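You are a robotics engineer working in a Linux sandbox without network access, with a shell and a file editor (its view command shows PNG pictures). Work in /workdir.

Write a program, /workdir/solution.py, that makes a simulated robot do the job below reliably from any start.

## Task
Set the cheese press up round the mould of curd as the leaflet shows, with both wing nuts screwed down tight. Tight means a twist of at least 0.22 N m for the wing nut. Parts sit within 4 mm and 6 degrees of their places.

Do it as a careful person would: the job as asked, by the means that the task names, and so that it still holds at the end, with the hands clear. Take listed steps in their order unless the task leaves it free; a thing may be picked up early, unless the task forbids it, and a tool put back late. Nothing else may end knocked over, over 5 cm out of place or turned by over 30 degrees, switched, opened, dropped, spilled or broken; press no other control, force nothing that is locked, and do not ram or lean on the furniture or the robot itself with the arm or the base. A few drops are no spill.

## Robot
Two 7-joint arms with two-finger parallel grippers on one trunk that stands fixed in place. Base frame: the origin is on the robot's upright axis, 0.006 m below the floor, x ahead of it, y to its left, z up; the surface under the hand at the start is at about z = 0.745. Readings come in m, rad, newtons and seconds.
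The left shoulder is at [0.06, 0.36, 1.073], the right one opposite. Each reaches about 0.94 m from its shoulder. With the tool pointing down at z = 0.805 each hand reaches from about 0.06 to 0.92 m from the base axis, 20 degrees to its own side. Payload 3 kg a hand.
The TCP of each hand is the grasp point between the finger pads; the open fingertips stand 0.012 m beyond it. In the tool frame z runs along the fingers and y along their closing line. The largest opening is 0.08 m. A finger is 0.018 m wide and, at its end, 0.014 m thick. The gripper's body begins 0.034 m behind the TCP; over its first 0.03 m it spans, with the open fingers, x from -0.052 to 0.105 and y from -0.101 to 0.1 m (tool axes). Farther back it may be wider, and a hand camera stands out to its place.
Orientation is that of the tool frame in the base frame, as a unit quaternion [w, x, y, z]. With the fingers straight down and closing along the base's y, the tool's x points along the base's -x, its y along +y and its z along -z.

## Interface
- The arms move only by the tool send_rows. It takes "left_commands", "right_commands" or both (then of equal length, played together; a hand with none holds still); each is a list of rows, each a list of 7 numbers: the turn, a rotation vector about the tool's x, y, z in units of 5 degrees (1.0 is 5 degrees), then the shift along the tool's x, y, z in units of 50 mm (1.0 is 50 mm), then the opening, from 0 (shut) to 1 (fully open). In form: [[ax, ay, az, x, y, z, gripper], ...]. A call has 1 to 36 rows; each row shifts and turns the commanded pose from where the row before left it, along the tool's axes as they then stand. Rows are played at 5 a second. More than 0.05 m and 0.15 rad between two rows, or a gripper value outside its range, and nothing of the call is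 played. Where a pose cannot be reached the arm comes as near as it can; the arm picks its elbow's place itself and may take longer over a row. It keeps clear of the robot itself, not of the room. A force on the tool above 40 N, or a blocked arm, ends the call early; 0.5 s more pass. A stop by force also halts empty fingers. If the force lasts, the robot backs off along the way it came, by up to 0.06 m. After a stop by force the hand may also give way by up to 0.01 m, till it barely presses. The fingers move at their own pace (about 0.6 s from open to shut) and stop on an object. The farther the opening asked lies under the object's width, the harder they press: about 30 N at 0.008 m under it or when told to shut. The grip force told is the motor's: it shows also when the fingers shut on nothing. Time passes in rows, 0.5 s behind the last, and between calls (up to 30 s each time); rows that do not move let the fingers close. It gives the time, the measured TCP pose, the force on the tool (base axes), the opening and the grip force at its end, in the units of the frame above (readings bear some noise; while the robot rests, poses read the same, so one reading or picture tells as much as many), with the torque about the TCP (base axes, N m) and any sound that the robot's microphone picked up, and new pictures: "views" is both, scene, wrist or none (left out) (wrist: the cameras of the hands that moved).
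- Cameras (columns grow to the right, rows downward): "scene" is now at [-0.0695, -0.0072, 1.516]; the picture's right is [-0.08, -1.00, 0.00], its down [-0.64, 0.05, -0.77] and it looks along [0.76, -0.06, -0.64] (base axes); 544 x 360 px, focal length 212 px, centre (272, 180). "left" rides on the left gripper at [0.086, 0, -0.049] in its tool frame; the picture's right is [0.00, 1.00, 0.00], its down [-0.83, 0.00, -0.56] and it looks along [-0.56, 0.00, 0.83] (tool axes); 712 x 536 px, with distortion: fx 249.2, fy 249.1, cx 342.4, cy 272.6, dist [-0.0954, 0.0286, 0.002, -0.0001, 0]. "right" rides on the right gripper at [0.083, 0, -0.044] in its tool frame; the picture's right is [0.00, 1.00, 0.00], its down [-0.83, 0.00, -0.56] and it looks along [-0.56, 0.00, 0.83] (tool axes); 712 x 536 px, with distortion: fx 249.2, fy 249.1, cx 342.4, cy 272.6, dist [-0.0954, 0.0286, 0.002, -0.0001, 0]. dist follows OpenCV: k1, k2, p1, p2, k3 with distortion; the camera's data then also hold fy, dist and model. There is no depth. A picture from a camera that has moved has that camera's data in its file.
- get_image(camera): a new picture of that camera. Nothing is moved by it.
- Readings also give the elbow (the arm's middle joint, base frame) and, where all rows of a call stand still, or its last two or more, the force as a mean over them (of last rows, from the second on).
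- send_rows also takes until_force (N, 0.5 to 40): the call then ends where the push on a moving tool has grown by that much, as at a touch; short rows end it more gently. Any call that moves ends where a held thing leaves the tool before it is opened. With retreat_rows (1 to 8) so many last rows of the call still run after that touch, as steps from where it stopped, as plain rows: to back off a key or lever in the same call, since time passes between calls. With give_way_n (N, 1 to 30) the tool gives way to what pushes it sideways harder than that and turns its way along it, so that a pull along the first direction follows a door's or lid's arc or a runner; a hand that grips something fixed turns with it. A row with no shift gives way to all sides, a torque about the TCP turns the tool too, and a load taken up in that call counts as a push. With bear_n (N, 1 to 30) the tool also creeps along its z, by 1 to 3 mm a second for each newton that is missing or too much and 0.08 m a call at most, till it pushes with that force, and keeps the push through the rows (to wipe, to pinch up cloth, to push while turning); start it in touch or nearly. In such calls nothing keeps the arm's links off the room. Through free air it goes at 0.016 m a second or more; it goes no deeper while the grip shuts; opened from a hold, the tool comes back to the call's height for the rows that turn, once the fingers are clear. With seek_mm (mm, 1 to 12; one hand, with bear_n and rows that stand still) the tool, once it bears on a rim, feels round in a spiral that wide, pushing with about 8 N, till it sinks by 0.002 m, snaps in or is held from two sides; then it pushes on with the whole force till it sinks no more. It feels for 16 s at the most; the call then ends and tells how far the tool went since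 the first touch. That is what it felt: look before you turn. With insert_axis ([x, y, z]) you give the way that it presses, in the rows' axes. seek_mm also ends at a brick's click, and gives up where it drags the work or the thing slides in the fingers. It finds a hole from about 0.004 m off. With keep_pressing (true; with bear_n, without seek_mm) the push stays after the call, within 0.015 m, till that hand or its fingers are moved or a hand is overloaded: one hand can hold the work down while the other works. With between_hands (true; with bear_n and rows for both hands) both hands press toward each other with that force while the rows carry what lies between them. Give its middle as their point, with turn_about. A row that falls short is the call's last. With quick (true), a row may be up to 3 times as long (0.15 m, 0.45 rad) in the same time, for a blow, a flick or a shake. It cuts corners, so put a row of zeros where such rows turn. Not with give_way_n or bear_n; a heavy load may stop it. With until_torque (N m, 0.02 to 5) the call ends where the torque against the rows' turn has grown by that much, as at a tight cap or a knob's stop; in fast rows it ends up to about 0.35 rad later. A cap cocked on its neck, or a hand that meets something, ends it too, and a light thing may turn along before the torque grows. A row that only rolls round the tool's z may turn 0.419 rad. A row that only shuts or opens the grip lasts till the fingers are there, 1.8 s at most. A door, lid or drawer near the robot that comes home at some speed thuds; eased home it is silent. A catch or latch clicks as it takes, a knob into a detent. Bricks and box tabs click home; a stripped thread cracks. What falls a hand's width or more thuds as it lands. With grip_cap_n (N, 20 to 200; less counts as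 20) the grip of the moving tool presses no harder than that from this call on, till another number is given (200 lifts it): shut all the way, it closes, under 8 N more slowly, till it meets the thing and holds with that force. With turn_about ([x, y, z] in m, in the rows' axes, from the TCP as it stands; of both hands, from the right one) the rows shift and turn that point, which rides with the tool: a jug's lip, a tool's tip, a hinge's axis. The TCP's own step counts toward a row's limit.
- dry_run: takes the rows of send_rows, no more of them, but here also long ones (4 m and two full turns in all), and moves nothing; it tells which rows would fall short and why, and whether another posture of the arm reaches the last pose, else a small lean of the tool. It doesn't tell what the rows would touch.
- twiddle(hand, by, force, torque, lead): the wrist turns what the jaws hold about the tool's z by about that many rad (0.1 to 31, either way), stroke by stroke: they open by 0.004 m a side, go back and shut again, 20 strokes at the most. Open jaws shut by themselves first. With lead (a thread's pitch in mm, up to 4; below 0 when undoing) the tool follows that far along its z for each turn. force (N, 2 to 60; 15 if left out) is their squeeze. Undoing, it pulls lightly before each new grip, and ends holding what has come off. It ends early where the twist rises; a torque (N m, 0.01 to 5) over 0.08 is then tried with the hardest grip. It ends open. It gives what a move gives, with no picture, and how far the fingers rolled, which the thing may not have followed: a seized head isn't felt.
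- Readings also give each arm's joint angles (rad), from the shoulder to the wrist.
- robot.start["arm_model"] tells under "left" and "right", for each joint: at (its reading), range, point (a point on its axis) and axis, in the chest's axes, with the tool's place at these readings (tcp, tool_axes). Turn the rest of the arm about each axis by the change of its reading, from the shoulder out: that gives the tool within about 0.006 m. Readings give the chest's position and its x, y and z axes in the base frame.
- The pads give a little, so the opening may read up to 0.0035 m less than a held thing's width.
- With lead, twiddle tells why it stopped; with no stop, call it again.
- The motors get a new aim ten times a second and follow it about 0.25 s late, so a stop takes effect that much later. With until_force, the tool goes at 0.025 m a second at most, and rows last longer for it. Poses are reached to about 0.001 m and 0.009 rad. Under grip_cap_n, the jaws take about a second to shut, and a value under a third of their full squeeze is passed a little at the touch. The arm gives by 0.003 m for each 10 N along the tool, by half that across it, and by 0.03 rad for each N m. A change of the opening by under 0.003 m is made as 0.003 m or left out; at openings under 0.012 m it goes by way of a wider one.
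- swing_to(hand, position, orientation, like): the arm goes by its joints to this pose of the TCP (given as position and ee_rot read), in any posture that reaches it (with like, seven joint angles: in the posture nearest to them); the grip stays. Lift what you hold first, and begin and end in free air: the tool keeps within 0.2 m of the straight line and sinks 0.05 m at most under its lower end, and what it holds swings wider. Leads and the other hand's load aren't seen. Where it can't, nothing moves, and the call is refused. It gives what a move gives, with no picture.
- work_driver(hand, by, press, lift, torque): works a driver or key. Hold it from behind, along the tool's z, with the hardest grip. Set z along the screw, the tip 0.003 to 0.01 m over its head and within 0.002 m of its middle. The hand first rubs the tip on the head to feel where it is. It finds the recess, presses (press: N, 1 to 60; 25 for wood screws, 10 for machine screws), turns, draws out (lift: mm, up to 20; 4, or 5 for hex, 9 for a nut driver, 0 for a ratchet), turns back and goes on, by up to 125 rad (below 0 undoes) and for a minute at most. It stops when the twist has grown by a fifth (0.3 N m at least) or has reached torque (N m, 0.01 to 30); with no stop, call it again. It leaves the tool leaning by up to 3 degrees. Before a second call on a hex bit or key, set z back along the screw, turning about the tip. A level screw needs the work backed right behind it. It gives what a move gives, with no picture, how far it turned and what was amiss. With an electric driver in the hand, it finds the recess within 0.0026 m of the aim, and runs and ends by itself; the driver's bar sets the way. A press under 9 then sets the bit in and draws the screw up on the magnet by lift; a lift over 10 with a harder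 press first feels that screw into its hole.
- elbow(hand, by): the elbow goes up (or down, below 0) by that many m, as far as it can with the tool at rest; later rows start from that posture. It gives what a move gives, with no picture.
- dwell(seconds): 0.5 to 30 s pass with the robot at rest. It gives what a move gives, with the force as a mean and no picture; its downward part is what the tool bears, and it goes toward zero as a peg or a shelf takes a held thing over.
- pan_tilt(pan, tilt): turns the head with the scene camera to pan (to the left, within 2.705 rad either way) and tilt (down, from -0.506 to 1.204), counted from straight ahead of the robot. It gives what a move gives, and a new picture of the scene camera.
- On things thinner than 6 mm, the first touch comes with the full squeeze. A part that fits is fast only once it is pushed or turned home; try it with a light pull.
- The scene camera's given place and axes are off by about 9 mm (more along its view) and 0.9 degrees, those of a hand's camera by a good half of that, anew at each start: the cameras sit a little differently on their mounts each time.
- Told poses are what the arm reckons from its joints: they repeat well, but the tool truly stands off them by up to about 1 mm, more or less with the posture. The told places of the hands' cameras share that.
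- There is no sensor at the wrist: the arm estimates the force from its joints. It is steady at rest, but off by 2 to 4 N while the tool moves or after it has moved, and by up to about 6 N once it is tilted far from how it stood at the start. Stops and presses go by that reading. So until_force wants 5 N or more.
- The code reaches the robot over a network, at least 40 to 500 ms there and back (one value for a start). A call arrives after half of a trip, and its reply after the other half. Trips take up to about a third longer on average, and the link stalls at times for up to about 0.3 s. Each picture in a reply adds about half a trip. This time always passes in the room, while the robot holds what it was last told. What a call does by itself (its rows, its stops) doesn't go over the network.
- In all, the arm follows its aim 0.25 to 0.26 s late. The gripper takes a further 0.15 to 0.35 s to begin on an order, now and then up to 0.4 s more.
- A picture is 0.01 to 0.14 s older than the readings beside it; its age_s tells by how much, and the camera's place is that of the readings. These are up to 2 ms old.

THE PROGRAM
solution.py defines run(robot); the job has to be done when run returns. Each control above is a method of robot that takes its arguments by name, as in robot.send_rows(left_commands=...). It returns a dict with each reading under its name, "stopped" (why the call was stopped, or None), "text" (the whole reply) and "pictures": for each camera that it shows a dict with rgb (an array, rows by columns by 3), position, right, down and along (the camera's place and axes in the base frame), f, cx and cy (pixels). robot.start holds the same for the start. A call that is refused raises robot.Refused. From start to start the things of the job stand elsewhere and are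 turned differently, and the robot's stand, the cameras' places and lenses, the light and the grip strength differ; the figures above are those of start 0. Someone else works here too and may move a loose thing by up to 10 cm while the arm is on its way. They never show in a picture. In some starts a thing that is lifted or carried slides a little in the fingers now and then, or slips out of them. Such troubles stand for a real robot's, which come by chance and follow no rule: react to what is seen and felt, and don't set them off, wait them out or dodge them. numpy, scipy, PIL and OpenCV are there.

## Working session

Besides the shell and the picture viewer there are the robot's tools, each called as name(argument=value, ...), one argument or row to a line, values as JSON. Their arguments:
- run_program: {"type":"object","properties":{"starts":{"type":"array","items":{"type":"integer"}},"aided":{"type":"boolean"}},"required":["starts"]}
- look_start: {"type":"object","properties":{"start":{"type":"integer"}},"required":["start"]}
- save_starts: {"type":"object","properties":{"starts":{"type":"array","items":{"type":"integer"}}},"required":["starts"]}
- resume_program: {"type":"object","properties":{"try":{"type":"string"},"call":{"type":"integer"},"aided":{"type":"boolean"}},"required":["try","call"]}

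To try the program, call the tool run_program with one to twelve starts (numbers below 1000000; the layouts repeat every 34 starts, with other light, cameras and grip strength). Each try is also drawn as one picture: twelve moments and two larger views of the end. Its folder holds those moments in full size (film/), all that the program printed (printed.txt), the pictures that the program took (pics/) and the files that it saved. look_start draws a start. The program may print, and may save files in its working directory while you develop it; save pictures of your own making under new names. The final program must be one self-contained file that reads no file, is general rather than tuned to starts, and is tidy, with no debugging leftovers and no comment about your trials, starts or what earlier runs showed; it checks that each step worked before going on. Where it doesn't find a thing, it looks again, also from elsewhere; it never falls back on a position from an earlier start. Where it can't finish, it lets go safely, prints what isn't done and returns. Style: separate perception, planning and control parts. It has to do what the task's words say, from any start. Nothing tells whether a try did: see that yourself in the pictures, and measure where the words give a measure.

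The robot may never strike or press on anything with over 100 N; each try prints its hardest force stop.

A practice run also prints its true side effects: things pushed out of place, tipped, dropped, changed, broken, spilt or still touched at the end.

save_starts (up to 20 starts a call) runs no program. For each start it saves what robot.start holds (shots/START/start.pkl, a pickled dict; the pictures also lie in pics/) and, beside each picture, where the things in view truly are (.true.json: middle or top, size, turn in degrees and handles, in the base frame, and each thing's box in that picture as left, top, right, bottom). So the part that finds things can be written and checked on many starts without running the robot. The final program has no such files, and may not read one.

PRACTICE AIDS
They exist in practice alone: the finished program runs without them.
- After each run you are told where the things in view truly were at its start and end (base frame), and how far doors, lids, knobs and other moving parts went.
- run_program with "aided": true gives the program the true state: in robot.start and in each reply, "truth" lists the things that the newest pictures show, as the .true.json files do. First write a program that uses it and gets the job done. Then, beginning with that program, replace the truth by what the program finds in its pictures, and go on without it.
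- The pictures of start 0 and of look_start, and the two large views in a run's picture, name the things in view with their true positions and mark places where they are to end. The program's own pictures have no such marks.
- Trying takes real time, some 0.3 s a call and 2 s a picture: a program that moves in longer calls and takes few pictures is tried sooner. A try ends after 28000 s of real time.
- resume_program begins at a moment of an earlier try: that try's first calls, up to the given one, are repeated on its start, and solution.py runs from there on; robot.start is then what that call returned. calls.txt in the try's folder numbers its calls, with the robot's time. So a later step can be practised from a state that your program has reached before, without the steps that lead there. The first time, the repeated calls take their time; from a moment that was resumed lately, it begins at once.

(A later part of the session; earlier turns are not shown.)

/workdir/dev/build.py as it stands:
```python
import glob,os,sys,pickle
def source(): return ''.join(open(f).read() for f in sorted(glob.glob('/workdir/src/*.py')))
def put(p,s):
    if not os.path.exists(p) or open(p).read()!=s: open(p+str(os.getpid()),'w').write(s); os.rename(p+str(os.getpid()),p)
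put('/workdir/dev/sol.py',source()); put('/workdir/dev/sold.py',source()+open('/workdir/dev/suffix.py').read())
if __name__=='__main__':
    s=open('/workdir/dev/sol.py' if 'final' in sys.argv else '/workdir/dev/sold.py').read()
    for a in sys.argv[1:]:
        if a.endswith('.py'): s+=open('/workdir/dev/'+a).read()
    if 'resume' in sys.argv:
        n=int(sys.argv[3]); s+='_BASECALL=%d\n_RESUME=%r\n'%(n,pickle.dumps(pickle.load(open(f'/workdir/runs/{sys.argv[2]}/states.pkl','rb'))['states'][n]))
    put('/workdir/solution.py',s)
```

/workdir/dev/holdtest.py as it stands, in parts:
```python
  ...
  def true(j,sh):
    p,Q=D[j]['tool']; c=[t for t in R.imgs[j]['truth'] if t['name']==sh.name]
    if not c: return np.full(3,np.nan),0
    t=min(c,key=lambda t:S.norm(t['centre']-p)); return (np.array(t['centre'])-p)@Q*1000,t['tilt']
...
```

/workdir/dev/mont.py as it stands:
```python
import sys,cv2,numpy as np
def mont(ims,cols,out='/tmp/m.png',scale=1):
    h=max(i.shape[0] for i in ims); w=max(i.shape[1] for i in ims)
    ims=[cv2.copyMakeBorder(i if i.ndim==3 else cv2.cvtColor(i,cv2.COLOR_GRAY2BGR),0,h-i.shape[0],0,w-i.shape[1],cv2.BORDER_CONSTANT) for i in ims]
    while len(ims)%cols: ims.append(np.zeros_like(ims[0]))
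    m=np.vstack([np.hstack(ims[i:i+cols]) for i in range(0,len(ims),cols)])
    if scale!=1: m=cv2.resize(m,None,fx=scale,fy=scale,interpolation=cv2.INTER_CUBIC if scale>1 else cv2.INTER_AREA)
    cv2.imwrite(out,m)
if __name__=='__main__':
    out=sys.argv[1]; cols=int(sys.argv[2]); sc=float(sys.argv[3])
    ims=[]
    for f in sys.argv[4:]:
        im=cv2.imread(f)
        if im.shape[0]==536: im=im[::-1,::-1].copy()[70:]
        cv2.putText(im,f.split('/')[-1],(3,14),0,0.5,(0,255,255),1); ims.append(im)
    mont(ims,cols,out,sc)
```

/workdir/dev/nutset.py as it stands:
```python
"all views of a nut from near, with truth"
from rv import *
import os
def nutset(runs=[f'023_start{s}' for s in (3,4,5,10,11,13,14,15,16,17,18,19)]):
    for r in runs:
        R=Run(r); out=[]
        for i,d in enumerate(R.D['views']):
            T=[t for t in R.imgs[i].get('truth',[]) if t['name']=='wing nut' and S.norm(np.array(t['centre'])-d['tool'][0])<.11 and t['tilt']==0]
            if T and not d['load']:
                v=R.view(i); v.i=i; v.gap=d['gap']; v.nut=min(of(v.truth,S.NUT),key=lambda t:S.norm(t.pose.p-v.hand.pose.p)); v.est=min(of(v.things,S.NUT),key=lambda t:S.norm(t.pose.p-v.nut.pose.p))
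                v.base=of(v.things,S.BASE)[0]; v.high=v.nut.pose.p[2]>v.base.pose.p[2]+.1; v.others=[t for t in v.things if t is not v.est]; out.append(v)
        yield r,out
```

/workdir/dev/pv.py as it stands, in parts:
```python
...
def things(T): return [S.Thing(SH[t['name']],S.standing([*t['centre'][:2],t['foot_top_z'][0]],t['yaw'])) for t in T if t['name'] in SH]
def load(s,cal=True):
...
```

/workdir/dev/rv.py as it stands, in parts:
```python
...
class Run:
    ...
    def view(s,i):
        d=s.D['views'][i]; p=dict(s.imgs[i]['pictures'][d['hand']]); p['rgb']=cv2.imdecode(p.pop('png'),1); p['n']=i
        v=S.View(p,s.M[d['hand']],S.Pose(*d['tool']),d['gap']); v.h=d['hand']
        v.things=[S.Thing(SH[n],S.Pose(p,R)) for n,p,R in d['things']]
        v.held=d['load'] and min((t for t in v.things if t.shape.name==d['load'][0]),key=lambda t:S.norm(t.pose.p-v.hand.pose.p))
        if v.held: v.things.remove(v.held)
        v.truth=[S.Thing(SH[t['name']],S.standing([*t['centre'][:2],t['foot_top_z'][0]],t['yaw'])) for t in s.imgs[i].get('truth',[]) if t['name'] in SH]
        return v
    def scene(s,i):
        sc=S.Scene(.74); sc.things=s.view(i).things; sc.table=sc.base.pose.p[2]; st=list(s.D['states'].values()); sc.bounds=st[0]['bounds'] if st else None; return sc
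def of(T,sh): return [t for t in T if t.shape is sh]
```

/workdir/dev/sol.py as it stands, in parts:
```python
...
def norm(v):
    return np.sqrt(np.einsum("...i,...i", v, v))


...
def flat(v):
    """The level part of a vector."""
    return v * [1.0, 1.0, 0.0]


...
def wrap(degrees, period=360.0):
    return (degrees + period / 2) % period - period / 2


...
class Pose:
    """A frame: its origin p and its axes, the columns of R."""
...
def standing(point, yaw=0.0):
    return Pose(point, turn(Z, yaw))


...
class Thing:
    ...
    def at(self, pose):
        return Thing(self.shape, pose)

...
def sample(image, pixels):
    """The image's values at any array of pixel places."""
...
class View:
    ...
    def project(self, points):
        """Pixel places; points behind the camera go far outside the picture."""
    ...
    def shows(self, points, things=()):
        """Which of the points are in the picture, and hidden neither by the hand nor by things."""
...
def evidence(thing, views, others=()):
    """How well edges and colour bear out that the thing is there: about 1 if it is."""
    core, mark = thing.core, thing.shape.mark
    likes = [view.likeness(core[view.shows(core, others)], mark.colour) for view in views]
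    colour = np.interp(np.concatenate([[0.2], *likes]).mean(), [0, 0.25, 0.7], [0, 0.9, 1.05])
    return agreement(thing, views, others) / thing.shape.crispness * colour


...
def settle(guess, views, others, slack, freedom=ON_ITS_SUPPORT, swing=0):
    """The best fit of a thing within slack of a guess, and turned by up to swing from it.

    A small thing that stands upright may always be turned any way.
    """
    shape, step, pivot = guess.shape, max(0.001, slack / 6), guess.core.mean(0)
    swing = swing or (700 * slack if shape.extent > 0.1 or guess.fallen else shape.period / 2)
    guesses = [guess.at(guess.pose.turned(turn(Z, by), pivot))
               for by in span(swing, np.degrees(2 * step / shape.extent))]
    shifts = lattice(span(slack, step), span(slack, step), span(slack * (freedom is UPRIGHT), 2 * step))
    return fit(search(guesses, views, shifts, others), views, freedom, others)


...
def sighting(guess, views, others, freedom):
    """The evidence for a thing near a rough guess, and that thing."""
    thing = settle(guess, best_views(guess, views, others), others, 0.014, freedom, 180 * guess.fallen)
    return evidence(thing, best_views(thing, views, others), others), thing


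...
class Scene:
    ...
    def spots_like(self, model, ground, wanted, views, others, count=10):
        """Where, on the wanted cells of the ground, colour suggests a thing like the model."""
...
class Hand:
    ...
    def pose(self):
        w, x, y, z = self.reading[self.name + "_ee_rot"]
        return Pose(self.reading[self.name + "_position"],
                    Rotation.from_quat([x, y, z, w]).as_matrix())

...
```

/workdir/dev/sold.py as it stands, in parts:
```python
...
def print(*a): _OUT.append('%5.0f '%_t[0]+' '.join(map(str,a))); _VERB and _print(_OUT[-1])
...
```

View /tmp/m.png

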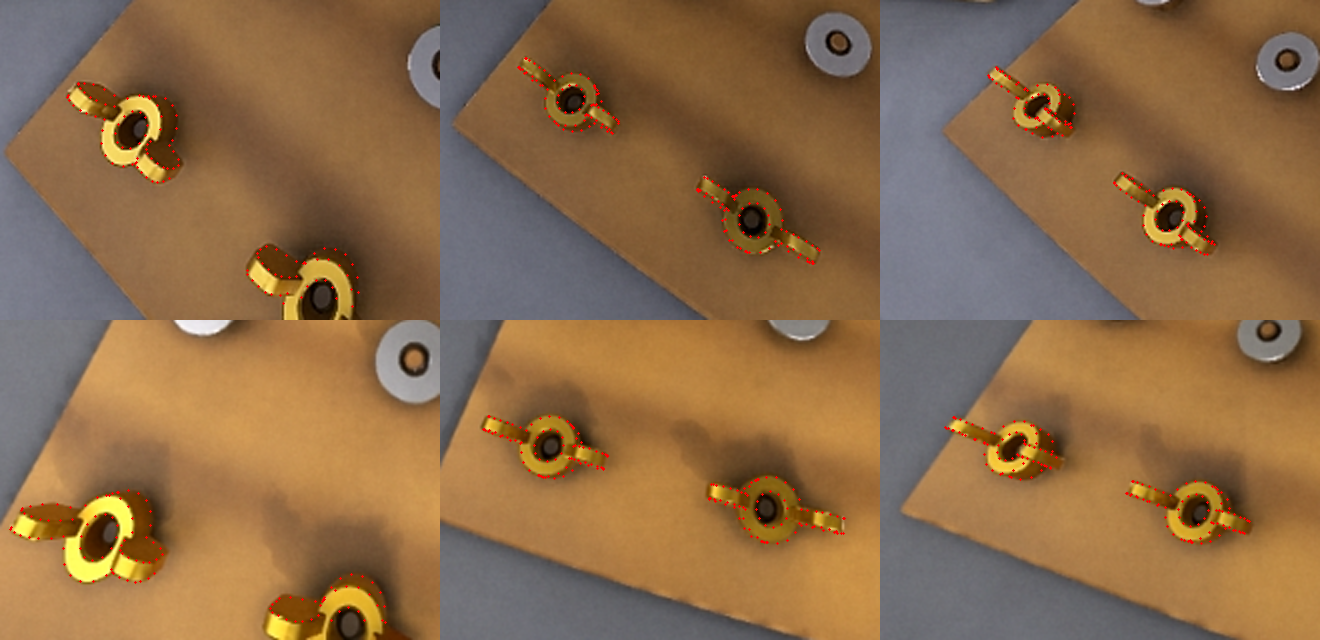

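```bash
cd /workdir/dev && python - <<'E'
from rv import *
R=Run('023_start19'); T=R.view(26).things; V=[R.view(i) for i in range(10)]; t=of(T,S.TOP_BAR)[0]; sc=R.scene(12); sc.things=sc.things[:5]
print([np.median(S.sample(v.tints,v.project(t.core))-v.grey,0) for v in V if v.shows(t.core,sc.things).mean()>.6])
for g in sc.spots_like(S.Thing(t.shape,S.Pose()),sc.GRID+sc.table*S.Z,True,V,sc.things):
    q,f=S.sighting(g,V,sc.things,S.ON_ITS_SUPPORT); print((g.pose.p-t.pose.p)[:2]*1000,'%.0f'%S.wrap(g.pose.yaw-t.pose.yaw,180),'%.2f'%q,end='; ')
print()
from nutset import *
rng=np.random.default_rng(0); V=[v for r,W in nutset() for v in W[::4]]
import inspect; src=inspect.getsource(S.settle)
for k in (6,9,14):
    exec(src.replace('slack / 6','slack / %d'%k),vars(S)); rng=np.random.default_rng(0); bad=0; t0=time.time(); E=[]
    for v in V:
        n=S.settle(v.nut.at(S.standing(v.nut.pose.p+S.flat(rng.uniform(-.008,.008,3)),rng.uniform(0,180))),[v],v.others,.014); E.append(S.evidence(n,[v],v.others))
        bad+=S.norm(n.pose.p-v.nut.pose.p)>.0025 or abs(S.wrap(n.pose.yaw-v.nut.pose.yaw,180))>6
    print(k,bad,len(V),np.sort(E)[:5],'%.2f s'%((time.time()-t0)/len(V)))
E
```

```text
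[array([-0.55,  0.41,  0.14], dtype=float32), array([-0.53,  0.42,  0.16], dtype=float32), array([-0.5 ,  0.43,  0.16], dtype=float32), array([-0.49,  0.37,  0.1 ], dtype=float32), array([-0.5 ,  0.37,  0.1 ], dtype=float32), array([-0.57,  0.36,  0.1 ], dtype=float32), array([-0.6 ,  0.38,  0.11], dtype=float32), array([-0.57,  0.39,  0.11], dtype=float32)]
[-47.29 944.36] 83 0.14; [-75.29 948.36] 83 0.15; [ 12.71 940.36] 83 0.13; [160.71 928.36] 83 0.12; [112.71 932.36] 83 0.14; [-111.29  956.36] -87 0.15; [-15.29 940.36] 88 0.13; [ 80.71 932.36] 88 0.11; [144.71 948.36] 66 0.12; [188.71 928.36] 77 0.10; 
6 36 146 [0.08 0.14 0.21 0.42 0.44] 0.09 s
9 7 146 [0.22 0.56 0.62 0.64 0.75] 0.08 s
14 3 146 [0.64 0.65 0.69 0.75 0.77] 0.16 s
```

```bash
cd /workdir/dev && cat tints.py; ls ../shots/0 ../shots/0/pics; python - <<'E'
import json; d=json.load(open('/workdir/shots/0/pics/000_left.true.json')); print(str(d)[:600])
E
```

```text
from rv import *
import os
D=pickle.load(open('tints.pkl','rb')) if os.path.exists('tints.pkl') else {}
for r in sys.argv[1:]:
  R=Run(r); out=[]
  for i in range(R.n):
    v=R.view(i); T=[t for t,x in zip(v.truth,[x for x in R.imgs[i].get('truth',[]) if x['name'] in SH]) if x['tilt']<3 and t.shape is not S.LEAFLET]
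    for t in T:
        core=t.pose.outer(t.shape.core); sh=v.shows(core,[x for x in T if x is not t]); d=S.norm(v.eye.p-t.middle)
        if sh.mean()>.4 and d<min(.55,22*t.shape.extent): out.append((t.shape.name,t.shape.mark.colour,i,d,S.sample(v.tints,v.project(core[sh]))-v.grey))
  D[r]=out
pickle.dump(D,open('tints.pkl','wb'))
ims=[]
for c in S.COLOURS:
    im=np.full((400,400,3),255,np.uint8); X=[(k,x) for k,r in enumerate(D) for x in D[r] if x[1]==c]
    if not X: continue
    sc=130 if c in('orange','green','brass','red') else 260
    m,s=np.array(S.COLOURS[c][0]),np.array(S.COLOURS[c][1]); o=np.array([200,200])-sc*m[1:]*[1,-1]*.7; P=lambda t:tuple((o+sc*np.array([t[1],-t[2]])).astype(int))
    for g in np.arange(-2,2,.25): cv2.line(im,P((0,g,-3)),P((0,g,3)),(220,)*3 if g else (0,0,0)); cv2.line(im,P((0,-3,g)),P((0,3,g)),(220,)*3 if g else (0,0,0))
    for k,x in X: cv2.circle(im,P(np.median(x[4],0)),2,[int(q) for q in np.random.default_rng(k).integers(0,230,3)],-1)
    b=[np.median(x[4][:,0]) for k,x in X]; cv2.putText(im,c+' b %.2f %.2f %.2f'%tuple(np.percentile(b,[2,50,98])),(3,15),0,.55,(0,0,0))
    cv2.circle(im,P(m),5,(0,0,255),2); ims.append(im)
mont(ims,4)
../shots/0:
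pics
start.pkl

../shots/0/pics:
000_left.json
000_left.png
000_left.true.json
000_right.json
000_right.png
000_right.true.json
000_scene.json
000_scene.png
000_scene.true.json
{'time_s': 0.0, 'things': [{'name': 'cheese press base', 'centre': [0.721, -0.097, 0.868], 'size': [0.24, 0.15, 0.246], 'yaw': -105.0, 'tilt': 0, 'foot_top_z': [0.745, 0.991], 'box': [-40, 164, 255, 395]}, {'name': 'whey tray', 'centre': [0.658, 0.146, 0.758], 'size': [0.124, 0.124, 0.024], 'yaw': -108.0, 'tilt': 0, 'foot_top_z': [0.746, 0.77], 'box': [280, 145, 375, 239]}, {'name': 'cheese mould', 'centre': [0.833, 0.143, 0.786], 'size': [0.09, 0.09, 0.08], 'yaw': -64.0, 'tilt': 0, 'foot_top_z': [0.745, 0.826], 'box': [297, 269, 357, 341]}, {'name': 'follower disc', 'centre': [0.778, 0.309, 0
```

save_starts(
  starts=[900,901,902,903,904,905,906,907,908,909,910,911,912,913,914,915,916,917,918,919],
)

```text
shots/900: start.pkl, pics/000_scene.true.json, pics/000_right.true.json, pics/000_left.true.json
shots/901: start.pkl, pics/000_scene.true.json, pics/000_right.true.json, pics/000_left.true.json
shots/902: start.pkl, pics/000_scene.true.json, pics/000_right.true.json, pics/000_left.true.json
shots/903: start.pkl, pics/000_scene.true.json, pics/000_right.true.json, pics/000_left.true.json
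shots/904: start.pkl, pics/000_scene.true.json, pics/000_right.true.json, pics/000_left.true.json
shots/905: start.pkl, pics/000_scene.true.json, pics/000_right.true.json, pics/000_left.true.json
shots/906: start.pkl, pics/000_scene.true.json, pics/000_right.true.json, pics/000_left.true.json
shots/907: start.pkl, pics/000_scene.true.json, pics/000_right.true.json, pics/000_left.true.json
shots/908: start.pkl, pics/000_scene.true.json, pics/000_right.true.json, pics/000_left.true.json
shots/909: start.pkl, pics/000_scene.true.json, pics/000_right.true.json, pics/000_left.true.json
shots/910: start.pkl, pics/000_scene.true.json, pics/000_right.true.json, pics/000_left.true.json
shots/911: start.pkl, pics/000_scene.true.json, pics/000_right.true.json, pics/000_left.true.json
shots/912: start.pkl, pics/000_scene.true.json, pics/000_right.true.json, pics/000_left.true.json
shots/913: start.pkl, pics/000_scene.true.json, pics/000_right.true.json, pics/000_left.true.json
shots/914: start.pkl, pics/000_scene.true.json, pics/000_right.true.json, pics/000_left.true.json
shots/915: start.pkl, pics/000_scene.true.json, pics/000_right.true.json, pics/000_left.true.json
shots/916: start.pkl, pics/000_scene.true.json, pics/000_right.true.json, pics/000_left.true.json
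shots/917: start.pkl, pics/000_scene.true.json, pics/000_right.true.json, pics/000_left.true.json
shots/918: start.pkl, pics/000_scene.true.json, pics/000_right.true.json, pics/000_left.true.json
shots/919: start.pkl, pics/000_scene.true.json, pics/000_right.true.json, pics/000_left.true.json
```

```bash
cd /workdir && wc -l src/*.py && cat src/d_scene.py
```

```text
   350 src/a_geometry.py
    99 src/b_shapes.py
   350 src/c_vision.py
   267 src/d_scene.py
   565 src/e_planning.py
   567 src/f_control.py
  2198 total
CONVINCING = 0.55  # the evidence at which a thing counts as seen


def settle(guess, views, others, slack, freedom=ON_ITS_SUPPORT, swing=0):
    """The best fit of a thing within slack of a guess, and turned by up to swing from it.

    A small thing that stands upright may always be turned any way.
    """
    shape, step, pivot = guess.shape, max(0.001, slack / 6), guess.core.mean(0)
    swing = swing or (700 * slack if shape.extent > 0.1 or guess.fallen else shape.period / 2)
    guesses = [guess.at(guess.pose.turned(turn(Z, by), pivot))
               for by in span(swing, np.degrees(2 * step / shape.extent))]
    shifts = lattice(span(slack, step), span(slack, step), span(slack * (freedom is UPRIGHT), 2 * step))
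    return fit(search(guesses, views, shifts, others), views, freedom, others)


def best_views(thing, views, others, count=4):
    """The views that show the most of a thing from nearest."""
    def worth(view):
        return view.shows(thing.core, others).mean() / norm(view.eye.p - thing.middle)

    return sorted(views, key=worth)[-count:]


def sighting(guess, views, others, freedom):
    """The evidence for a thing near a rough guess, and that thing."""
    thing = settle(guess, best_views(guess, views, others), others, 0.014, freedom, 180 * guess.fallen)
    return evidence(thing, best_views(thing, views, others), others), thing


def apart(thing, others):
    return all(other.distance(thing.core.mean(0)) > 0.0005 and norm(other.middle - thing.middle) > 0.012
               for other in others)


class Portrait(Shape):
    """A thing's shape, with the edges that a view shows on it in place of its outline."""

    def __init__(self, thing, view):
        super().__init__(thing.shape.name, thing.shape.solids)
        points, tangents = view.edges_on(thing)
        self.edges = thing.pose.inner(points), tangents @ thing.pose.R

    def outline(self, eye, spacing):
        return self.edges


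class HoldWatch:
    """Follows how a part lies between the pads, where it may slide and swivel."""

    def __init__(self, shape, hold, view):
        """The first view is taken while the part still stands, so that its height is known."""
        tool = view.hand.pose
        held = fit(Thing(shape, tool @ hold), [view], (0.001, 0, 0, 0, 0, 0), axes=tool.R)
        self.portrait, self.hold = Portrait(held, view), tool.inverse() @ held.pose

    def update(self, view):
        """The hold as this view shows it; None if it is far from the last one."""
        tool, extent = view.hand.pose, self.portrait.extent
        held = Thing(self.portrait, tool @ self.hold)
        swivels = span(min(12, 1.5 / extent), min(4, 0.1 / extent))
        guesses = [held.at(tool @ self.hold.turned(turn(Y, by), PAD_MIDDLE * Z)) for by in swivels]
        shifts = lattice(span(0.003, 0.001), span(0.014, 0.0007)) @ [tool.R[:, 0], Z]
        options = [(agreement(held, [view]) + 0.04, held)]
        for start in (held, search(guesses, [view], shifts)):
            moved = fit(start, [view], (0.0005, 0.0001, 0.002, 0.2, 2, 0.2), axes=tool.R,
                        pivot=tool.outer(PAD_MIDDLE * Z), reaches=(2, 1.5, 1.5))
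            options.append((agreement(moved, [view]) - 0.008 * moved.pose.angle_to(held.pose), moved))
        sureness, held = max(options, key=first)
        if sureness < 0.3:
            return None
        self.hold = tool.inverse() @ held.pose
        return self.hold


# What there is to find, how many of it, and how far above the table it stands; large things first.
LARGE_THINGS = [(shape, 1, 0.0) for shape in
                (BASE, LEAFLET, BOARD, TRAY, MOULD, TOP_BAR, PRESSURE_BAR, FOLLOWER, PUSHER)]
FITTINGS = [(PIN, 1, BOARD_TOP), (SPRING, 2, BOARD_TOP), (WASHER, 2, PEDESTAL_TOP),
            (NUT, 2, BOARD_TOP)]


class Scene:
    """What is known of the table and the things on it."""

    CELL = 0.004
    XS, YS = np.arange(0.44, 1.16, CELL), span(0.68, CELL)
    GRID = lattice(XS, YS, [0])

    def __init__(self, table):
        self.table, self.things = table, []
        self.bounds = np.array([(0.5, -0.44, table), (1.0, 0.44, table)])

    def all(self, shape):
        return [thing for thing in self.things if thing.shape is shape]

    @property
    def base(self):
        return self.all(BASE)[0]

    def others(self, *excepted):
        return [thing for thing in self.things if thing not in excepted]

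    def on_table(self, thing):
        return (np.clip(thing.pose.p, *self.bounds) == thing.pose.p)[:2].all()

    def spots_for(self, thing):
        """Points of the table, the nearest first; for what may roll, those by the edge last."""
        spots = lattice(self.XS[::10], self.YS[::10], [self.table])
        brink = np.maximum(self.bounds[0][0] + 0.12 - spots[:, 0], 0) * (thing.shape in FALLS)
        return spots[np.argsort(norm(spots - thing.middle) + 3 * brink)]

    def seated(self, step):
        """The part that is at this step's place, if there is one."""
        place, leeway = step.place(self.base.pose), 0.006 if step.guide is THREADS else 0.004
        for thing in self.all(step.shape):
            off = thing.pose.p - place.p
            if norm(flat(off)) < leeway and abs(off[2]) < 0.012 and thing.pose.tilt < 6:
                return thing
        return None

    def sunk(self, thing):
        """How far a part has gone down on the way to a place of its kind; 0 if it is on none."""
        return max([0] + [self.table + step.entry - thing.lowest for step in STEPS
                          if step.shape is thing.shape
                          and norm(flat(thing.pose.p - step.place(self.base.pose).p)) < 0.015])

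    def loose(self, shape):
        seated = [self.seated(step) for step in STEPS]
        return [thing for thing in self.all(shape) if thing not in seated]

    def riders(self, thing):
        """What stands on the base or on the board, and goes along with it."""
        return [other for other in self.others(thing) if thing.shape in (BASE, BOARD)
                and thing.distance(flat(other.pose.p) + (self.table + 0.004) * Z) < 0]

    def move(self, thing, pose):
        if thing.shape in (BASE, BOARD):
            pose = min(same_looks(thing.shape, pose), key=thing.pose.angle_to)
        change = pose @ thing.pose.inverse()
        for moved in (thing, *self.riders(thing)):
            moved.pose = change @ moved.pose

    def heights(self, points, things):
        """The level of what lies highest over each of the points."""
        eye = (self.table + 1000) * Z
        rays = unit(flat(points) + self.table * Z - eye)
        depth = np.min([thing.depth(eye, rays, 0) for thing in things], axis=0)
        return np.maximum(eye[2] + depth * rays[:, 2], self.table)

    def resting(self, thing, others):
        """The thing, let down and tipped till it rests on what is under it."""
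        for _ in range(2):
            arms = np.c_[np.ones(len(thing.skin)), (thing.skin - thing.middle)[:, :2]]
            gaps = thing.skin[:, 2] - self.heights(thing.skin, others)
            rise, a, b = linprog([1, 0, 0], -arms, gaps, bounds=[(-2, 2), (-0.3, 0.3), (-0.3, 0.3)]).x
            thing = thing.at(thing.pose.turned(spin((b, -a, 0)), thing.middle) + rise * Z)
        return thing.at(thing.pose @ Pose(thing.shape.skin[:, 2].min() * (not thing.fallen) * Z))

    def take_stock(self, inventory, views, holder=None):
        """Find what is still missing of an inventory; on the holder, if one is given.

        The base tells the table's height. Returns the names of what is not found.
        """
        for shape, count, level in inventory:
            if len(self.all(shape)) == count:
                continue
            ground = self.GRID + (self.table + level) * Z
            wanted = holder.distance(self.GRID + holder.middle[2] * Z) < 0 if holder else True
            freedom = UPRIGHT if shape is BASE else ON_ITS_SUPPORT
            found = [sighting(guess, views, self.things, freedom) for guess
                     in self.spots_like(Thing(shape, Pose()), ground, wanted, views, self.things)]
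            for sureness, thing in sorted(found, key=first, reverse=True):
                if sureness > CONVINCING and apart(thing, self.things) and len(self.all(shape)) < count:
                    if shape is BASE:
                        thing.pose = fit(Thing(IRONWORK, thing.pose), views, UPRIGHT).pose
                    self.add(thing)
        return [shape.name for shape, count, _ in inventory if len(self.all(shape)) < count]

    def add(self, thing):
        self.things.append(thing)
        if thing.shape is BASE:
            thing.pose = standing(thing.pose.p, wrap(thing.pose.yaw + 90, 180) - 90)
            self.table = thing.pose.p[2]
        if thing.shape in STANDS:
            self.things.append(Thing(STANDS[thing.shape], thing.pose))

    def stake_out(self):
        """Trust the table, and the room over it, only a little beyond the things that it bears."""
        skin = np.vstack([thing.skin for thing in self.things])
        self.bounds = skin.min(0) + [0.05, -0.1, 0], skin.max(0)
        self.things.append(Thing(FENCE, Pose((0.8, skin[:, 1].min() - 0.24, self.table))))

    def refresh(self, views, lost):
        """Check on all that is in plain view, and look for a lost thing. Returns if that is found."""
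        for thing in self.others(lost):
            others = self.others(thing, lost)
            plain = [view for view in views if view.shows_plainly(thing, others)]
            if (thing.shape.mark.colour and thing in self.loose(thing.shape) and len(plain) > 1
                    and evidence(thing, best_views(thing, plain, others), others) < CONVINCING):
                self.relocate(thing, views, lost)
        return self.relocate(lost, views, lost)

    def relocate(self, thing, views, lost):
        """Move a thing to where the views show it, if they do. Returns whether they do."""
        others = self.others(thing, lost, *self.riders(thing))
        radius, best = (1.0, (CONVINCING, None)) if thing is lost else (0.12, (CONVINCING + 0.2, None))
        for guess in self.whereabouts(thing, views, others, radius):
            freedom = ASKEW if guess.pose.tilt > 2 else ON_ITS_SUPPORT
            sureness, seen = sighting(guess, views, others, freedom)
            sureness -= 0.3 * norm(flat(seen.middle - thing.middle)) + 0.05 * (freedom is ASKEW)
            if sureness > best[0] and apart(seen, [o for o in others if o.shape is thing.shape]):
                best = sureness, seen
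        if best[1]:
            self.move(thing, best[1].pose)
        return bool(best[1])

    def whereabouts(self, thing, views, others, radius):
        """Guesses at how a thing lies that may have been moved or dropped."""
        yield thing
        for step in STEPS:
            if step.shape is thing.shape and not self.seated(step):
                yield thing.at(step.place(self.base.pose))
        ground = self.GRID + self.heights(self.GRID, others)[:, None] * Z
        wanted = norm(self.GRID - flat(thing.middle)) < radius
        spots = [thing]
        for attitude in (np.eye(3), *FALLS.get(thing.shape, ())):
            spots += self.spots_like(posed(thing.shape, attitude), ground, wanted, views, others, 6)
        for spot in spots:
            ways = {}
            for shift in lattice([-0.01, 0.01, 0], [-0.01, 0.01, 0], [0]):
                rested = self.resting(spot.at(spot.pose + shift), others)
                ways[round((rested.middle[2] - self.table) / 0.003)] = rested.at(rested.pose + -shift)
            yield from ways.values()

    def spots_like(self, model, ground, wanted, views, others, count=10):
        """Where, on the wanted cells of the ground, colour suggests a thing like the model."""
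        mark = model.pose.outer(model.shape.mark.skin(0.01))
        points = ground + mark[:, 2].mean() * Z
        total, seen = np.zeros(len(points)), np.zeros(len(points))
        wanted = np.flatnonzero(np.broadcast_to(wanted, len(points)))
        for view in views:
            shown = wanted[view.shows(points[wanted], others)]
            sight = points[shown] - view.eye.p
            behind = points[shown] - sight * mark[:, 2].mean() / np.minimum(sight[:, 2:], -0.01)
            unexplained = np.where(view.shows(behind, others), 1, 0.5)
            if model.shape is NUT:  # brass may have much the same tint as wood
                unexplained *= sample(view.oddness, view.project(points[shown]))
            total[shown] += unexplained * view.likeness(points[shown], model.shape.mark.colour).clip(0, 0.6)
            seen[shown] += 1
        like = (total / (seen + 0.5)).reshape(len(self.XS), -1).astype(np.float32)
        half, found = int(norm(mark[:, :2]).max() / self.CELL) + 6, []
        for yaw in np.arange(0, 180 if model.fallen else model.shape.period or 1, min(30, 180 / half)):
            corners = (mark @ turn(Z, yaw).T)[:, 1::-1] / self.CELL + half
            inside = np.zeros((2 * half + 1, 2 * half + 1), np.float32)
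            cv2.fillConvexPoly(inside, cv2.convexHull(np.round(corners).astype(np.int32)), 1)
            around = cv2.dilate(inside, np.ones((7, 7))) - inside
            score = cv2.filter2D(like, -1, inside / inside.sum() - 0.7 * around / around.sum())
            peaks = np.flatnonzero((score == cv2.dilate(score, np.ones((7, 7)))) & (score > 0.015))
            found += [(score.flat[i], ground[i], yaw) for i in peaks]
        chosen = []
        for _, point, yaw in sorted(found, key=first, reverse=True):
            if len(chosen) < count and all(norm(point - pose.p) > 0.02 for pose in chosen):
                chosen.append(standing(point, yaw))
        return [model.at(pose @ model.pose) for pose in chosen]
```

```bash
cd /workdir && cat src/c_vision.py
```

```text
# =====================================================================================
# Perception
# =====================================================================================

ROUGH_TABLE = 0.74  # the table's height, to within some 0.015

# Tints against the grey table top in the same picture: brightness, red over green and green over
# blue, as logarithms. Then their spread in brightness, in saturation and in hue.
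COLOURS = {
    "table": ((-0.05, 0.0, 0.0), (0.22, 0.04, 0.045)),
    "wood": ((0.15, 0.24, 0.37), (0.50, 0.17, 0.11)),
    "oak": ((-0.03, 0.31, 0.53), (0.45, 0.20, 0.11)),
    "walnut": ((-0.52, 0.26, 0.21), (0.38, 0.16, 0.10)),
    "white": ((0.52, 0.06, 0.08), (0.30, 0.09, 0.07)),
    "cream": ((0.33, 0.05, 0.15), (0.35, 0.16, 0.08)),
    "blue": ((-0.25, -0.26, -0.35), (0.65, 0.24, 0.13)),
    "orange": ((-0.03, 0.58, 0.78), (0.50, 0.38, 0.30)),
    "green": ((-0.54, -0.56, 0.49), (0.70, 0.30, 0.25)),
    "steel": ((0.30, 0.05, 0.04), (0.55, 0.13, 0.09)),
    "brass": ((-0.35, 0.33, 1.05), (0.70, 0.42, 0.20)),
    "red": ((-0.25, 0.92, 0.20), (0.45, 0.32, 0.32)),
}


def resemblance(tints, colour):
    mean, spread = COLOURS[colour]
    return np.exp(-0.5 * norm((tints - mean) @ turn(X, bearing(mean[1:])) / spread) ** 2)


def sample(image, pixels):
    """The image's values at any array of pixel places."""
    places = pixels.reshape(-1, 2).astype(np.float32)
    padded = np.pad(places, ((0, 1024 - len(places) % 1024), (0, 0))).reshape(-1, 1024, 2)
    values = cv2.remap(image, padded, None, cv2.INTER_LINEAR, borderMode=cv2.BORDER_REPLICATE)
    tail = image.shape[2:]
    return values.reshape(-1, *tail)[:len(places)].reshape(*pixels.shape[:-1], *tail)


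def blurred(image, sigma):
    return cv2.GaussianBlur(image, (0, 0), sigma)


def tints_of(rgb):
    """A picture's brightness, red over green, and green over blue, as logarithms."""
    mixing = np.array([[1 / 3, 1, 0], [1 / 3, -1, 1], [1 / 3, 0, -1]], np.float32)
    return np.log(blurred(rgb.astype(np.float32), 0.8) + 10) @ mixing


def hand_shape(gap):
    """What a hand hides from its own camera."""
    solids = [Box((0.044, 0.21, 0.08), (0, 0, -0.073))]
    for side in (-1, 1):
        solids += [Box((0.018, 0.0145, 0.019), (0, side * (gap / 2 + 0.0072), 0.003)),
                   Box((0.021, 0.020, 0.036), (0, side * (gap / 2 + 0.017), -0.021))]
    return Shape("hand", solids)


@dataclass
class Mount:
    """What is peculiar to a hand's camera."""

    error: Pose  # how it truly sits, in the frame that the robot tells for it
    grey: np.ndarray = None  # the tint that it gives the table
    place: Pose = None  # of that told frame on the tool


class View:
    """A picture of a hand's camera, with the pose and the opening of that hand."""

    def __init__(self, picture, mount, tool, gap):
        self.picture, self.mount = picture, mount
        axes = np.array([picture["right"], picture["down"], picture["along"]]).T
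        self.told = Pose(picture["position"], spin(rotvec(axes)))
        self.hand = Thing(hand_shape(gap), self.told @ mount.place.inverse() if mount.place else tool)
        self.focal = np.array([picture["f"], picture.get("fy", picture["f"])])
        self.centre = np.array([picture["cx"], picture["cy"]])
        self.lens = np.array(picture.get("dist", np.zeros(5)))
        self.size = np.array(picture["rgb"].shape[1::-1])
        self.load = None  # what the hand holds, where that hides things

    @property
    def eye(self):
        return self.told @ self.mount.error

    @cached_property
    def light(self):
        return blurred((self.picture["rgb"].astype(np.float32) / 255) ** 1.5, 0.7)

    @cached_property
    def tints(self):
        return tints_of(self.picture["rgb"])

    @cached_property
    def oddness(self):
        """From 0 to 1: how much each pixel stands out from its surroundings."""
        around = tints_of(cv2.medianBlur(self.picture["rgb"].astype(np.uint8), 61))
        return 1 - np.exp(-0.5 * norm((self.tints - around) / (0.25, 0.08, 0.14)) ** 2)

    def table_tints(self):
        points = lattice(0.78 + span(0.24, 0.025), span(0.55, 0.025), [ROUGH_TABLE])
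        return sample(self.tints, self.project(points[self.shows(points)]))

    @cached_property
    def grey(self):
        """The table's tint in this picture, whose exposure differs a little from the others'."""
        seen = np.vstack([self.table_tints(), np.tile(self.mount.grey, (15, 1))])
        return np.median(seen[norm((seen - self.mount.grey) / COLOURS["table"][1]) < 1.5], axis=0)

    @cached_property
    def grain(self):
        """For each pixel, the doubled direction across an edge there; near zero if there is none."""
        logs = blurred(np.log(self.light + 0.02), 0.8)
        gx, gy = (cv2.Sobel(logs, -1, *order, scale=1 / 8) for order in ((1, 0), (0, 1)))
        xx, xy, yy = ((a * b).sum(-1) for a, b in ((gx, gx), (gx, gy), (gy, gy)))
        return blurred(np.dstack([xx - yy, 2 * xy]) / (xx + yy + 0.005)[..., None], 0.8)

    def project(self, points):
        """Pixel places; points behind the camera go far outside the picture."""
        q = self.eye.inner(points)
        x, y = (np.clip(q[..., i] / np.maximum(q[..., 2], 1e-6), -3, 3) for i in (0, 1))
        k1, k2, p1, p2, k3 = self.lens
        r = x * x + y * y
        stretch = 1 + r * (k1 + r * (k2 + r * k3)) + 2 * (p1 * y + p2 * x)
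        return np.stack([x * stretch + p2 * r, y * stretch + p1 * r], -1) * self.focal + self.centre

    def rays(self, pixels):
        """Directions in the camera's own axes."""
        plain = ((pixels - self.centre) / self.focal)[:, None]
        plain = cv2.undistortPointsIter(plain, np.eye(3), self.lens, None, None, (3, 40, 1e-9))[:, 0]
        return unit(np.c_[plain, np.ones(len(plain))])

    def shows(self, points, things=()):
        """Which of the points are in the picture, and hidden neither by the hand nor by things."""
        eye = self.eye.p
        shown = (abs(self.project(points) - self.size / 2) < self.size / 2 - 6).all(-1)
        sight = unit(points - eye)
        for thing in filter(None, (self.hand, self.load, *things)):
            to = thing.middle - eye
            near = shown & (to @ to - (sight @ to) ** 2 < thing.shape.extent ** 2)
            if near.any():
                shown[near] = ~(thing.hides(eye, points[near], 0.0008, 0.98, coloured=False)
                                | thing.hides(eye, points[near], -0.0005, 0.98, coloured=True))
        return shown

    def shows_plainly(self, thing, others):
        near = norm(self.eye.p - thing.middle) < min(20 * thing.shape.extent, 0.5)
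        return near and self.shows(thing.core, others).mean() > 0.7

    def across(self, points, tangents):
        """The pixel places of edge points, and the directions across the edges there."""
        pixels = self.project(points)
        return pixels, unit(self.project(points + 1e-4 * tangents) - pixels)[:, ::-1] * [1, -1]

    def outline(self, thing, others=(), pixels=4):
        """Points and tangents of the thing's edges that should show."""
        eye = thing.pose.inner(self.eye.p)
        points, tangents = thing.shape.outline(eye, pixels * norm(eye) / self.focal[0])
        points, tangents = thing.pose.outer(points), tangents @ thing.pose.R.T
        shown = self.shows(points, others)
        return points[shown], tangents[shown]

    def nearest_edges(self, points, tangents, reach):
        """For each edge point: the edge in the picture within reach, its normal, its clarity."""
        pixels, normals = self.across(points, tangents)
        steps = span(reach + 1, 0.5)
        light = sample(self.light, pixels[:, None] + steps[:, None] * normals[:, None])
        slope = norm((light[:, 2:] - light[:, :-2]) / (light.mean(1, keepdims=True) + 0.02))
        before, here, after, steps = slope[:, :-2], slope[:, 1:-1], slope[:, 2:], steps[2:-2]
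        peaks = here * (here >= before) * (here > after)
        best = (np.sqrt(peaks) * (1 - 0.5 * (steps / reach) ** 2)).argmax(1)
        at = np.arange(len(best)), best
        offset = 0.25 * (after - before)[at] / np.maximum((2 * here - before - after)[at], 1e-6)
        found = pixels + (steps[best] + offset.clip(-0.5, 0.5))[:, None] * normals
        return found, normals, np.clip((peaks[at] - 0.03) / 0.12, 0, 1)

    def edges_on(self, thing, count=700):
        """Points and tangents of the edges that the picture shows on a thing."""
        pixels = np.argwhere(norm(self.grain) > 0.45)[:, ::-1]
        points, tangents = self.cast(pixels, thing)
        some = slice(None, None, len(points) // count + 1)
        pixels, _, clarity = self.nearest_edges(points[some], tangents[some], 1.5)
        return self.cast(pixels[clarity > 0.5], thing)

    def cast(self, pixels, thing):
        """The points of a thing that these pixels show, and the way that the grain runs there."""
        eye, rays = self.eye, self.rays(pixels) @ self.eye.R.T
        depth = thing.depth(eye.p, rays, 0.0008)
        hit = depth < self.hand.depth(eye.p, rays, 0.002)
        across = np.arctan2(*sample(self.grain, pixels[hit]).T[::-1]) / 2
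        along = np.stack([-np.sin(across), np.cos(across)], -1)
        return (eye.p + (depth[hit, None] + 0.0008) * rays[hit],
                unit(self.rays(pixels[hit] + along) @ eye.R.T - rays[hit]))

    def likeness(self, points, colour):
        """From 0 to 1: how like that colour the points look."""
        tints = sample(self.tints, self.project(points)) - self.grey
        bare = 0 if colour == "steel" else resemblance(tints, "table")
        return resemblance(tints, colour) * (1 - bare)


# Edges of a finger, in mm: along the tool's x, outwards from the pad's face, along the tool's z.
FINGER_EDGES = np.array([
    [(8.7, 1.0, 9.6), (8.7, 9.4, 9.6)], [(8.7, 9.4, 9.6), (8.7, 14.2, 9.6)],
    [(8.7, 14.2, 9.6), (8.7, 14.3, -4.0)], [(8.7, 9.4, 9.6), (8.7, 9.5, -8.4)],
    [(8.7, 7.5, -6.5), (-8.7, 7.7, -6.4)], [(-8.7, 7.0, -5.9), (-8.7, 0.5, -5.7)],
    [(8.7, 14.3, -4.0), (10.4, 26.6, -25.1)], [(-8.7, 7.7, -6.4), (-10.3, 17.1, -22.3)],
]) / 1000


def matched_rays(views):
    """For each pair of views, the rays to features of the room that both show."""
    features = []
    for view in views:
        grey = cv2.cvtColor(view.picture["rgb"], cv2.COLOR_RGB2GRAY)
        above_fingers = int(view.project(view.hand.pose.outer((0, 0, 0.024)))[1])
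        keys, marks = cv2.SIFT_create(contrastThreshold=0.015).detectAndCompute(
            grey[:above_fingers], None)
        if len(keys) > 10:
            features.append((view, view.rays(np.array([key.pt for key in keys]) - 0.25),
                             np.sqrt(marks / marks.sum(1, keepdims=True))))
    for (a, rays_a, marks_a), (b, rays_b, marks_b) in itertools.combinations(features, 2):
        pairs = np.array([(best.queryIdx, best.trainIdx)
                          for best, second in cv2.BFMatcher().knnMatch(marks_a, marks_b, k=2)
                          if best.distance < 0.8 * second.distance])
        if len(pairs) > 5 and norm(a.told.p - b.told.p) > 0.03:
            yield a, b, rays_a[pairs[:, 0]], rays_b[pairs[:, 1]]


def commonest_tint(views):
    seen = np.vstack([view.table_tints() for view in views])[::len(views)]
    company = norm((seen[:, None] - seen) / COLOURS["table"][1]) < 1
    return np.median(seen[company[company.sum(1).argmax()]], axis=0)


def calibrate(views):
    """Find how a camera sits, from views with the hand wide open. Returns how well it fits.

    Rays to the same feature have to meet, and the fingers have to show where they are.
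    """
    mount, matches = views[0].mount, list(matched_rays(views))
    mount.grey = commonest_tint(views)
    mean = np.mean([view.picture["rgb"] for view in views], axis=0)
    places = [view.hand.pose.inverse() @ view.told for view in views]
    mount.place = Pose(np.mean([place.p for place in places], axis=0),
                       Rotation.from_matrix([place.R for place in places]).mean().as_matrix())
    still = View({**views[0].picture, "rgb": mean}, mount, Pose(), 0.08)
    still.told = mount.place
    points, tangents = joined([segment(*((edge + [0, 0.04, 0]) * [1, side, 1]), 0.0015, 0.15)
                               for edge in FINGER_EDGES for side in (-1, 1)])

    def ray_gaps(error):
        mount.error, gaps = Pose(error[:3], spin(error[3:])), [np.zeros(1)]
        for a, b, rays_a, rays_b in matches:
            rays_a, rays_b, line = rays_a @ a.eye.R.T, rays_b @ b.eye.R.T, b.eye.p - a.eye.p
            plane_a, plane_b = np.cross(line, rays_a), np.cross(line, rays_b)
            gaps.append((plane_a * rays_b).sum(1) / np.hypot(norm(plane_a), norm(plane_b)))
        return np.concatenate(gaps) * still.focal[0]

    def solve(error, limit, reach=None):
        good = abs(ray_gaps(error)) < limit
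        found, normals, clarity = still.nearest_edges(points, tangents, reach or 1)

        def misfit(trial):
            gaps = ray_gaps(trial)[good]
            edges = ((still.project(points) - found) * normals).sum(1) * clarity * bool(reach)
            return np.r_[gaps, 0.5 * edges, trial / 0.05]

        return least_squares(misfit, error, loss="cauchy", f_scale=limit / 4, x_scale=0.01).x

    error = solve(solve(np.zeros(6), 12), 4)
    mount.error = Pose(R=spin(error[3:]))
    shifts = lattice(span(0.012, 0.0008), span(0.012, 0.0008), span(0.024, 0.0012))
    error[:3] = shifts[edge_votes(still, points, tangents, -shifts @ still.told.R.T).argmax()]
    for reach in (4, 2, 1.5):
        error = solve(error, 2, reach)
    mount.error = Pose(error[:3], spin(error[3:]))
    return edge_votes(still, points, tangents, np.zeros((1, 3)))[0] / len(points)


def edge_votes(view, points, tangents, shifts):
    """For each shift, about how many of the edge points then lie on edges of their direction."""
    nx, ny = view.across(points, tangents)[1].T
    doubled = np.stack([nx * nx - ny * ny, 2 * nx * ny], -1)
    batches = np.array_split(shifts, len(shifts) // 2000 + 1)
    return np.concatenate([(sample(view.grain, view.project(points + batch[:, None])) * doubled)
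                           .sum((1, 2)) for batch in batches])


def search(guesses, views, shifts, others=()):
    """Of the guessed things, each shifted in all the given ways, the one whose edges fit best."""
    results = []
    for guess in guesses:
        outlines = [view.outline(guess, others, 6) for view in views]
        votes = sum(edge_votes(view, *outline, shifts) for view, outline in zip(views, outlines))
        votes /= sum(len(points) for points, _ in outlines) + 10
        results.append((votes.max(), guess.at(guess.pose + shifts[votes.argmax()])))
    return max(results, key=first)[1]


# How far a fit may shift a thing (m) and turn it (degrees), along and about three axes.
ON_ITS_SUPPORT = (0.01, 0.01, 0, 0, 0, 10)
ABOUT_LEVEL = (0.01, 0.01, 0.0003, 0, 0, 10)
UPRIGHT = (0.01, 0.01, 0.005, 0, 0, 10)
ASKEW = (0.01, 0.01, 0.0007, 3, 3, 10)
PLAY = {IRONWORK: (0.001, 0.001, 0, 0, 0, 0.3), THREADS: (0.0004, 0.0004, 0.0002, 0, 0, 0.1),
        CENTRE_HOLE: (0.001, 0.001, 0.0004, 0, 0, 0.3)}


def fit(thing, views, freedom, others=(), axes=np.eye(3), pivot=None, reaches=(4, 3, 2, 1.5, 1.5)):
    """The thing, moved so that its edges lie on those in the views."""
    scale = np.r_[freedom[:3], np.radians(freedom[3:])]
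    pivot = thing.middle if pivot is None else pivot
    change, moved = np.zeros(6), thing
    for reach in reaches:
        rows = []
        for view in views:
            points, tangents = view.outline(moved, others, 3)
            found, normals, clarity = view.nearest_edges(points, tangents, reach)
            pixels = view.project(points)
            nudges = [*axes.T, *(np.cross(axis, points - pivot) for axis in axes.T)]
            effects = [((view.project(points + 1e-5 * nudge) - pixels) * normals).sum(1) / 1e-5
                       for nudge in nudges]
            rows.append((np.transpose(effects) * scale, ((found - pixels) * normals).sum(1), clarity))
        effects, gaps, clarity = joined(rows)
        step = np.zeros(6)
        for tolerance in reach * np.array([1, 0.5, 0.35, 0.35]):
            weighted = effects.T * clarity / (1 + ((gaps - effects @ step) / tolerance) ** 2)
            step = np.linalg.solve(weighted @ effects + np.eye(6), weighted @ gaps - change)
        change += step
        shift, twist = (change * scale).reshape(2, 3) @ axes.T
        moved = thing.at(thing.pose.turned(spin(twist), pivot) + shift)
    return moved


def agreement(thing, views, others=()):
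    """About the share of the thing's outline that lies on edges in the views."""
    outlines = [view.outline(thing, others) for view in views]
    votes = sum(edge_votes(view, *outline, np.zeros((1, 3)))[0]
                for view, outline in zip(views, outlines))
    return max(votes, 0) / (4 + sum(len(points) for points, _ in outlines))


def evidence(thing, views, others=()):
    """How well edges and colour bear out that the thing is there: about 1 if it is."""
    core, mark = thing.core, thing.shape.mark
    likes = [view.likeness(core[view.shows(core, others)], mark.colour) for view in views]
    colour = np.interp(np.concatenate([[0.2], *likes]).mean(), [0, 0.25, 0.7], [0, 0.9, 1.05])
    return agreement(thing, views, others) / thing.shape.crispness * colour
```

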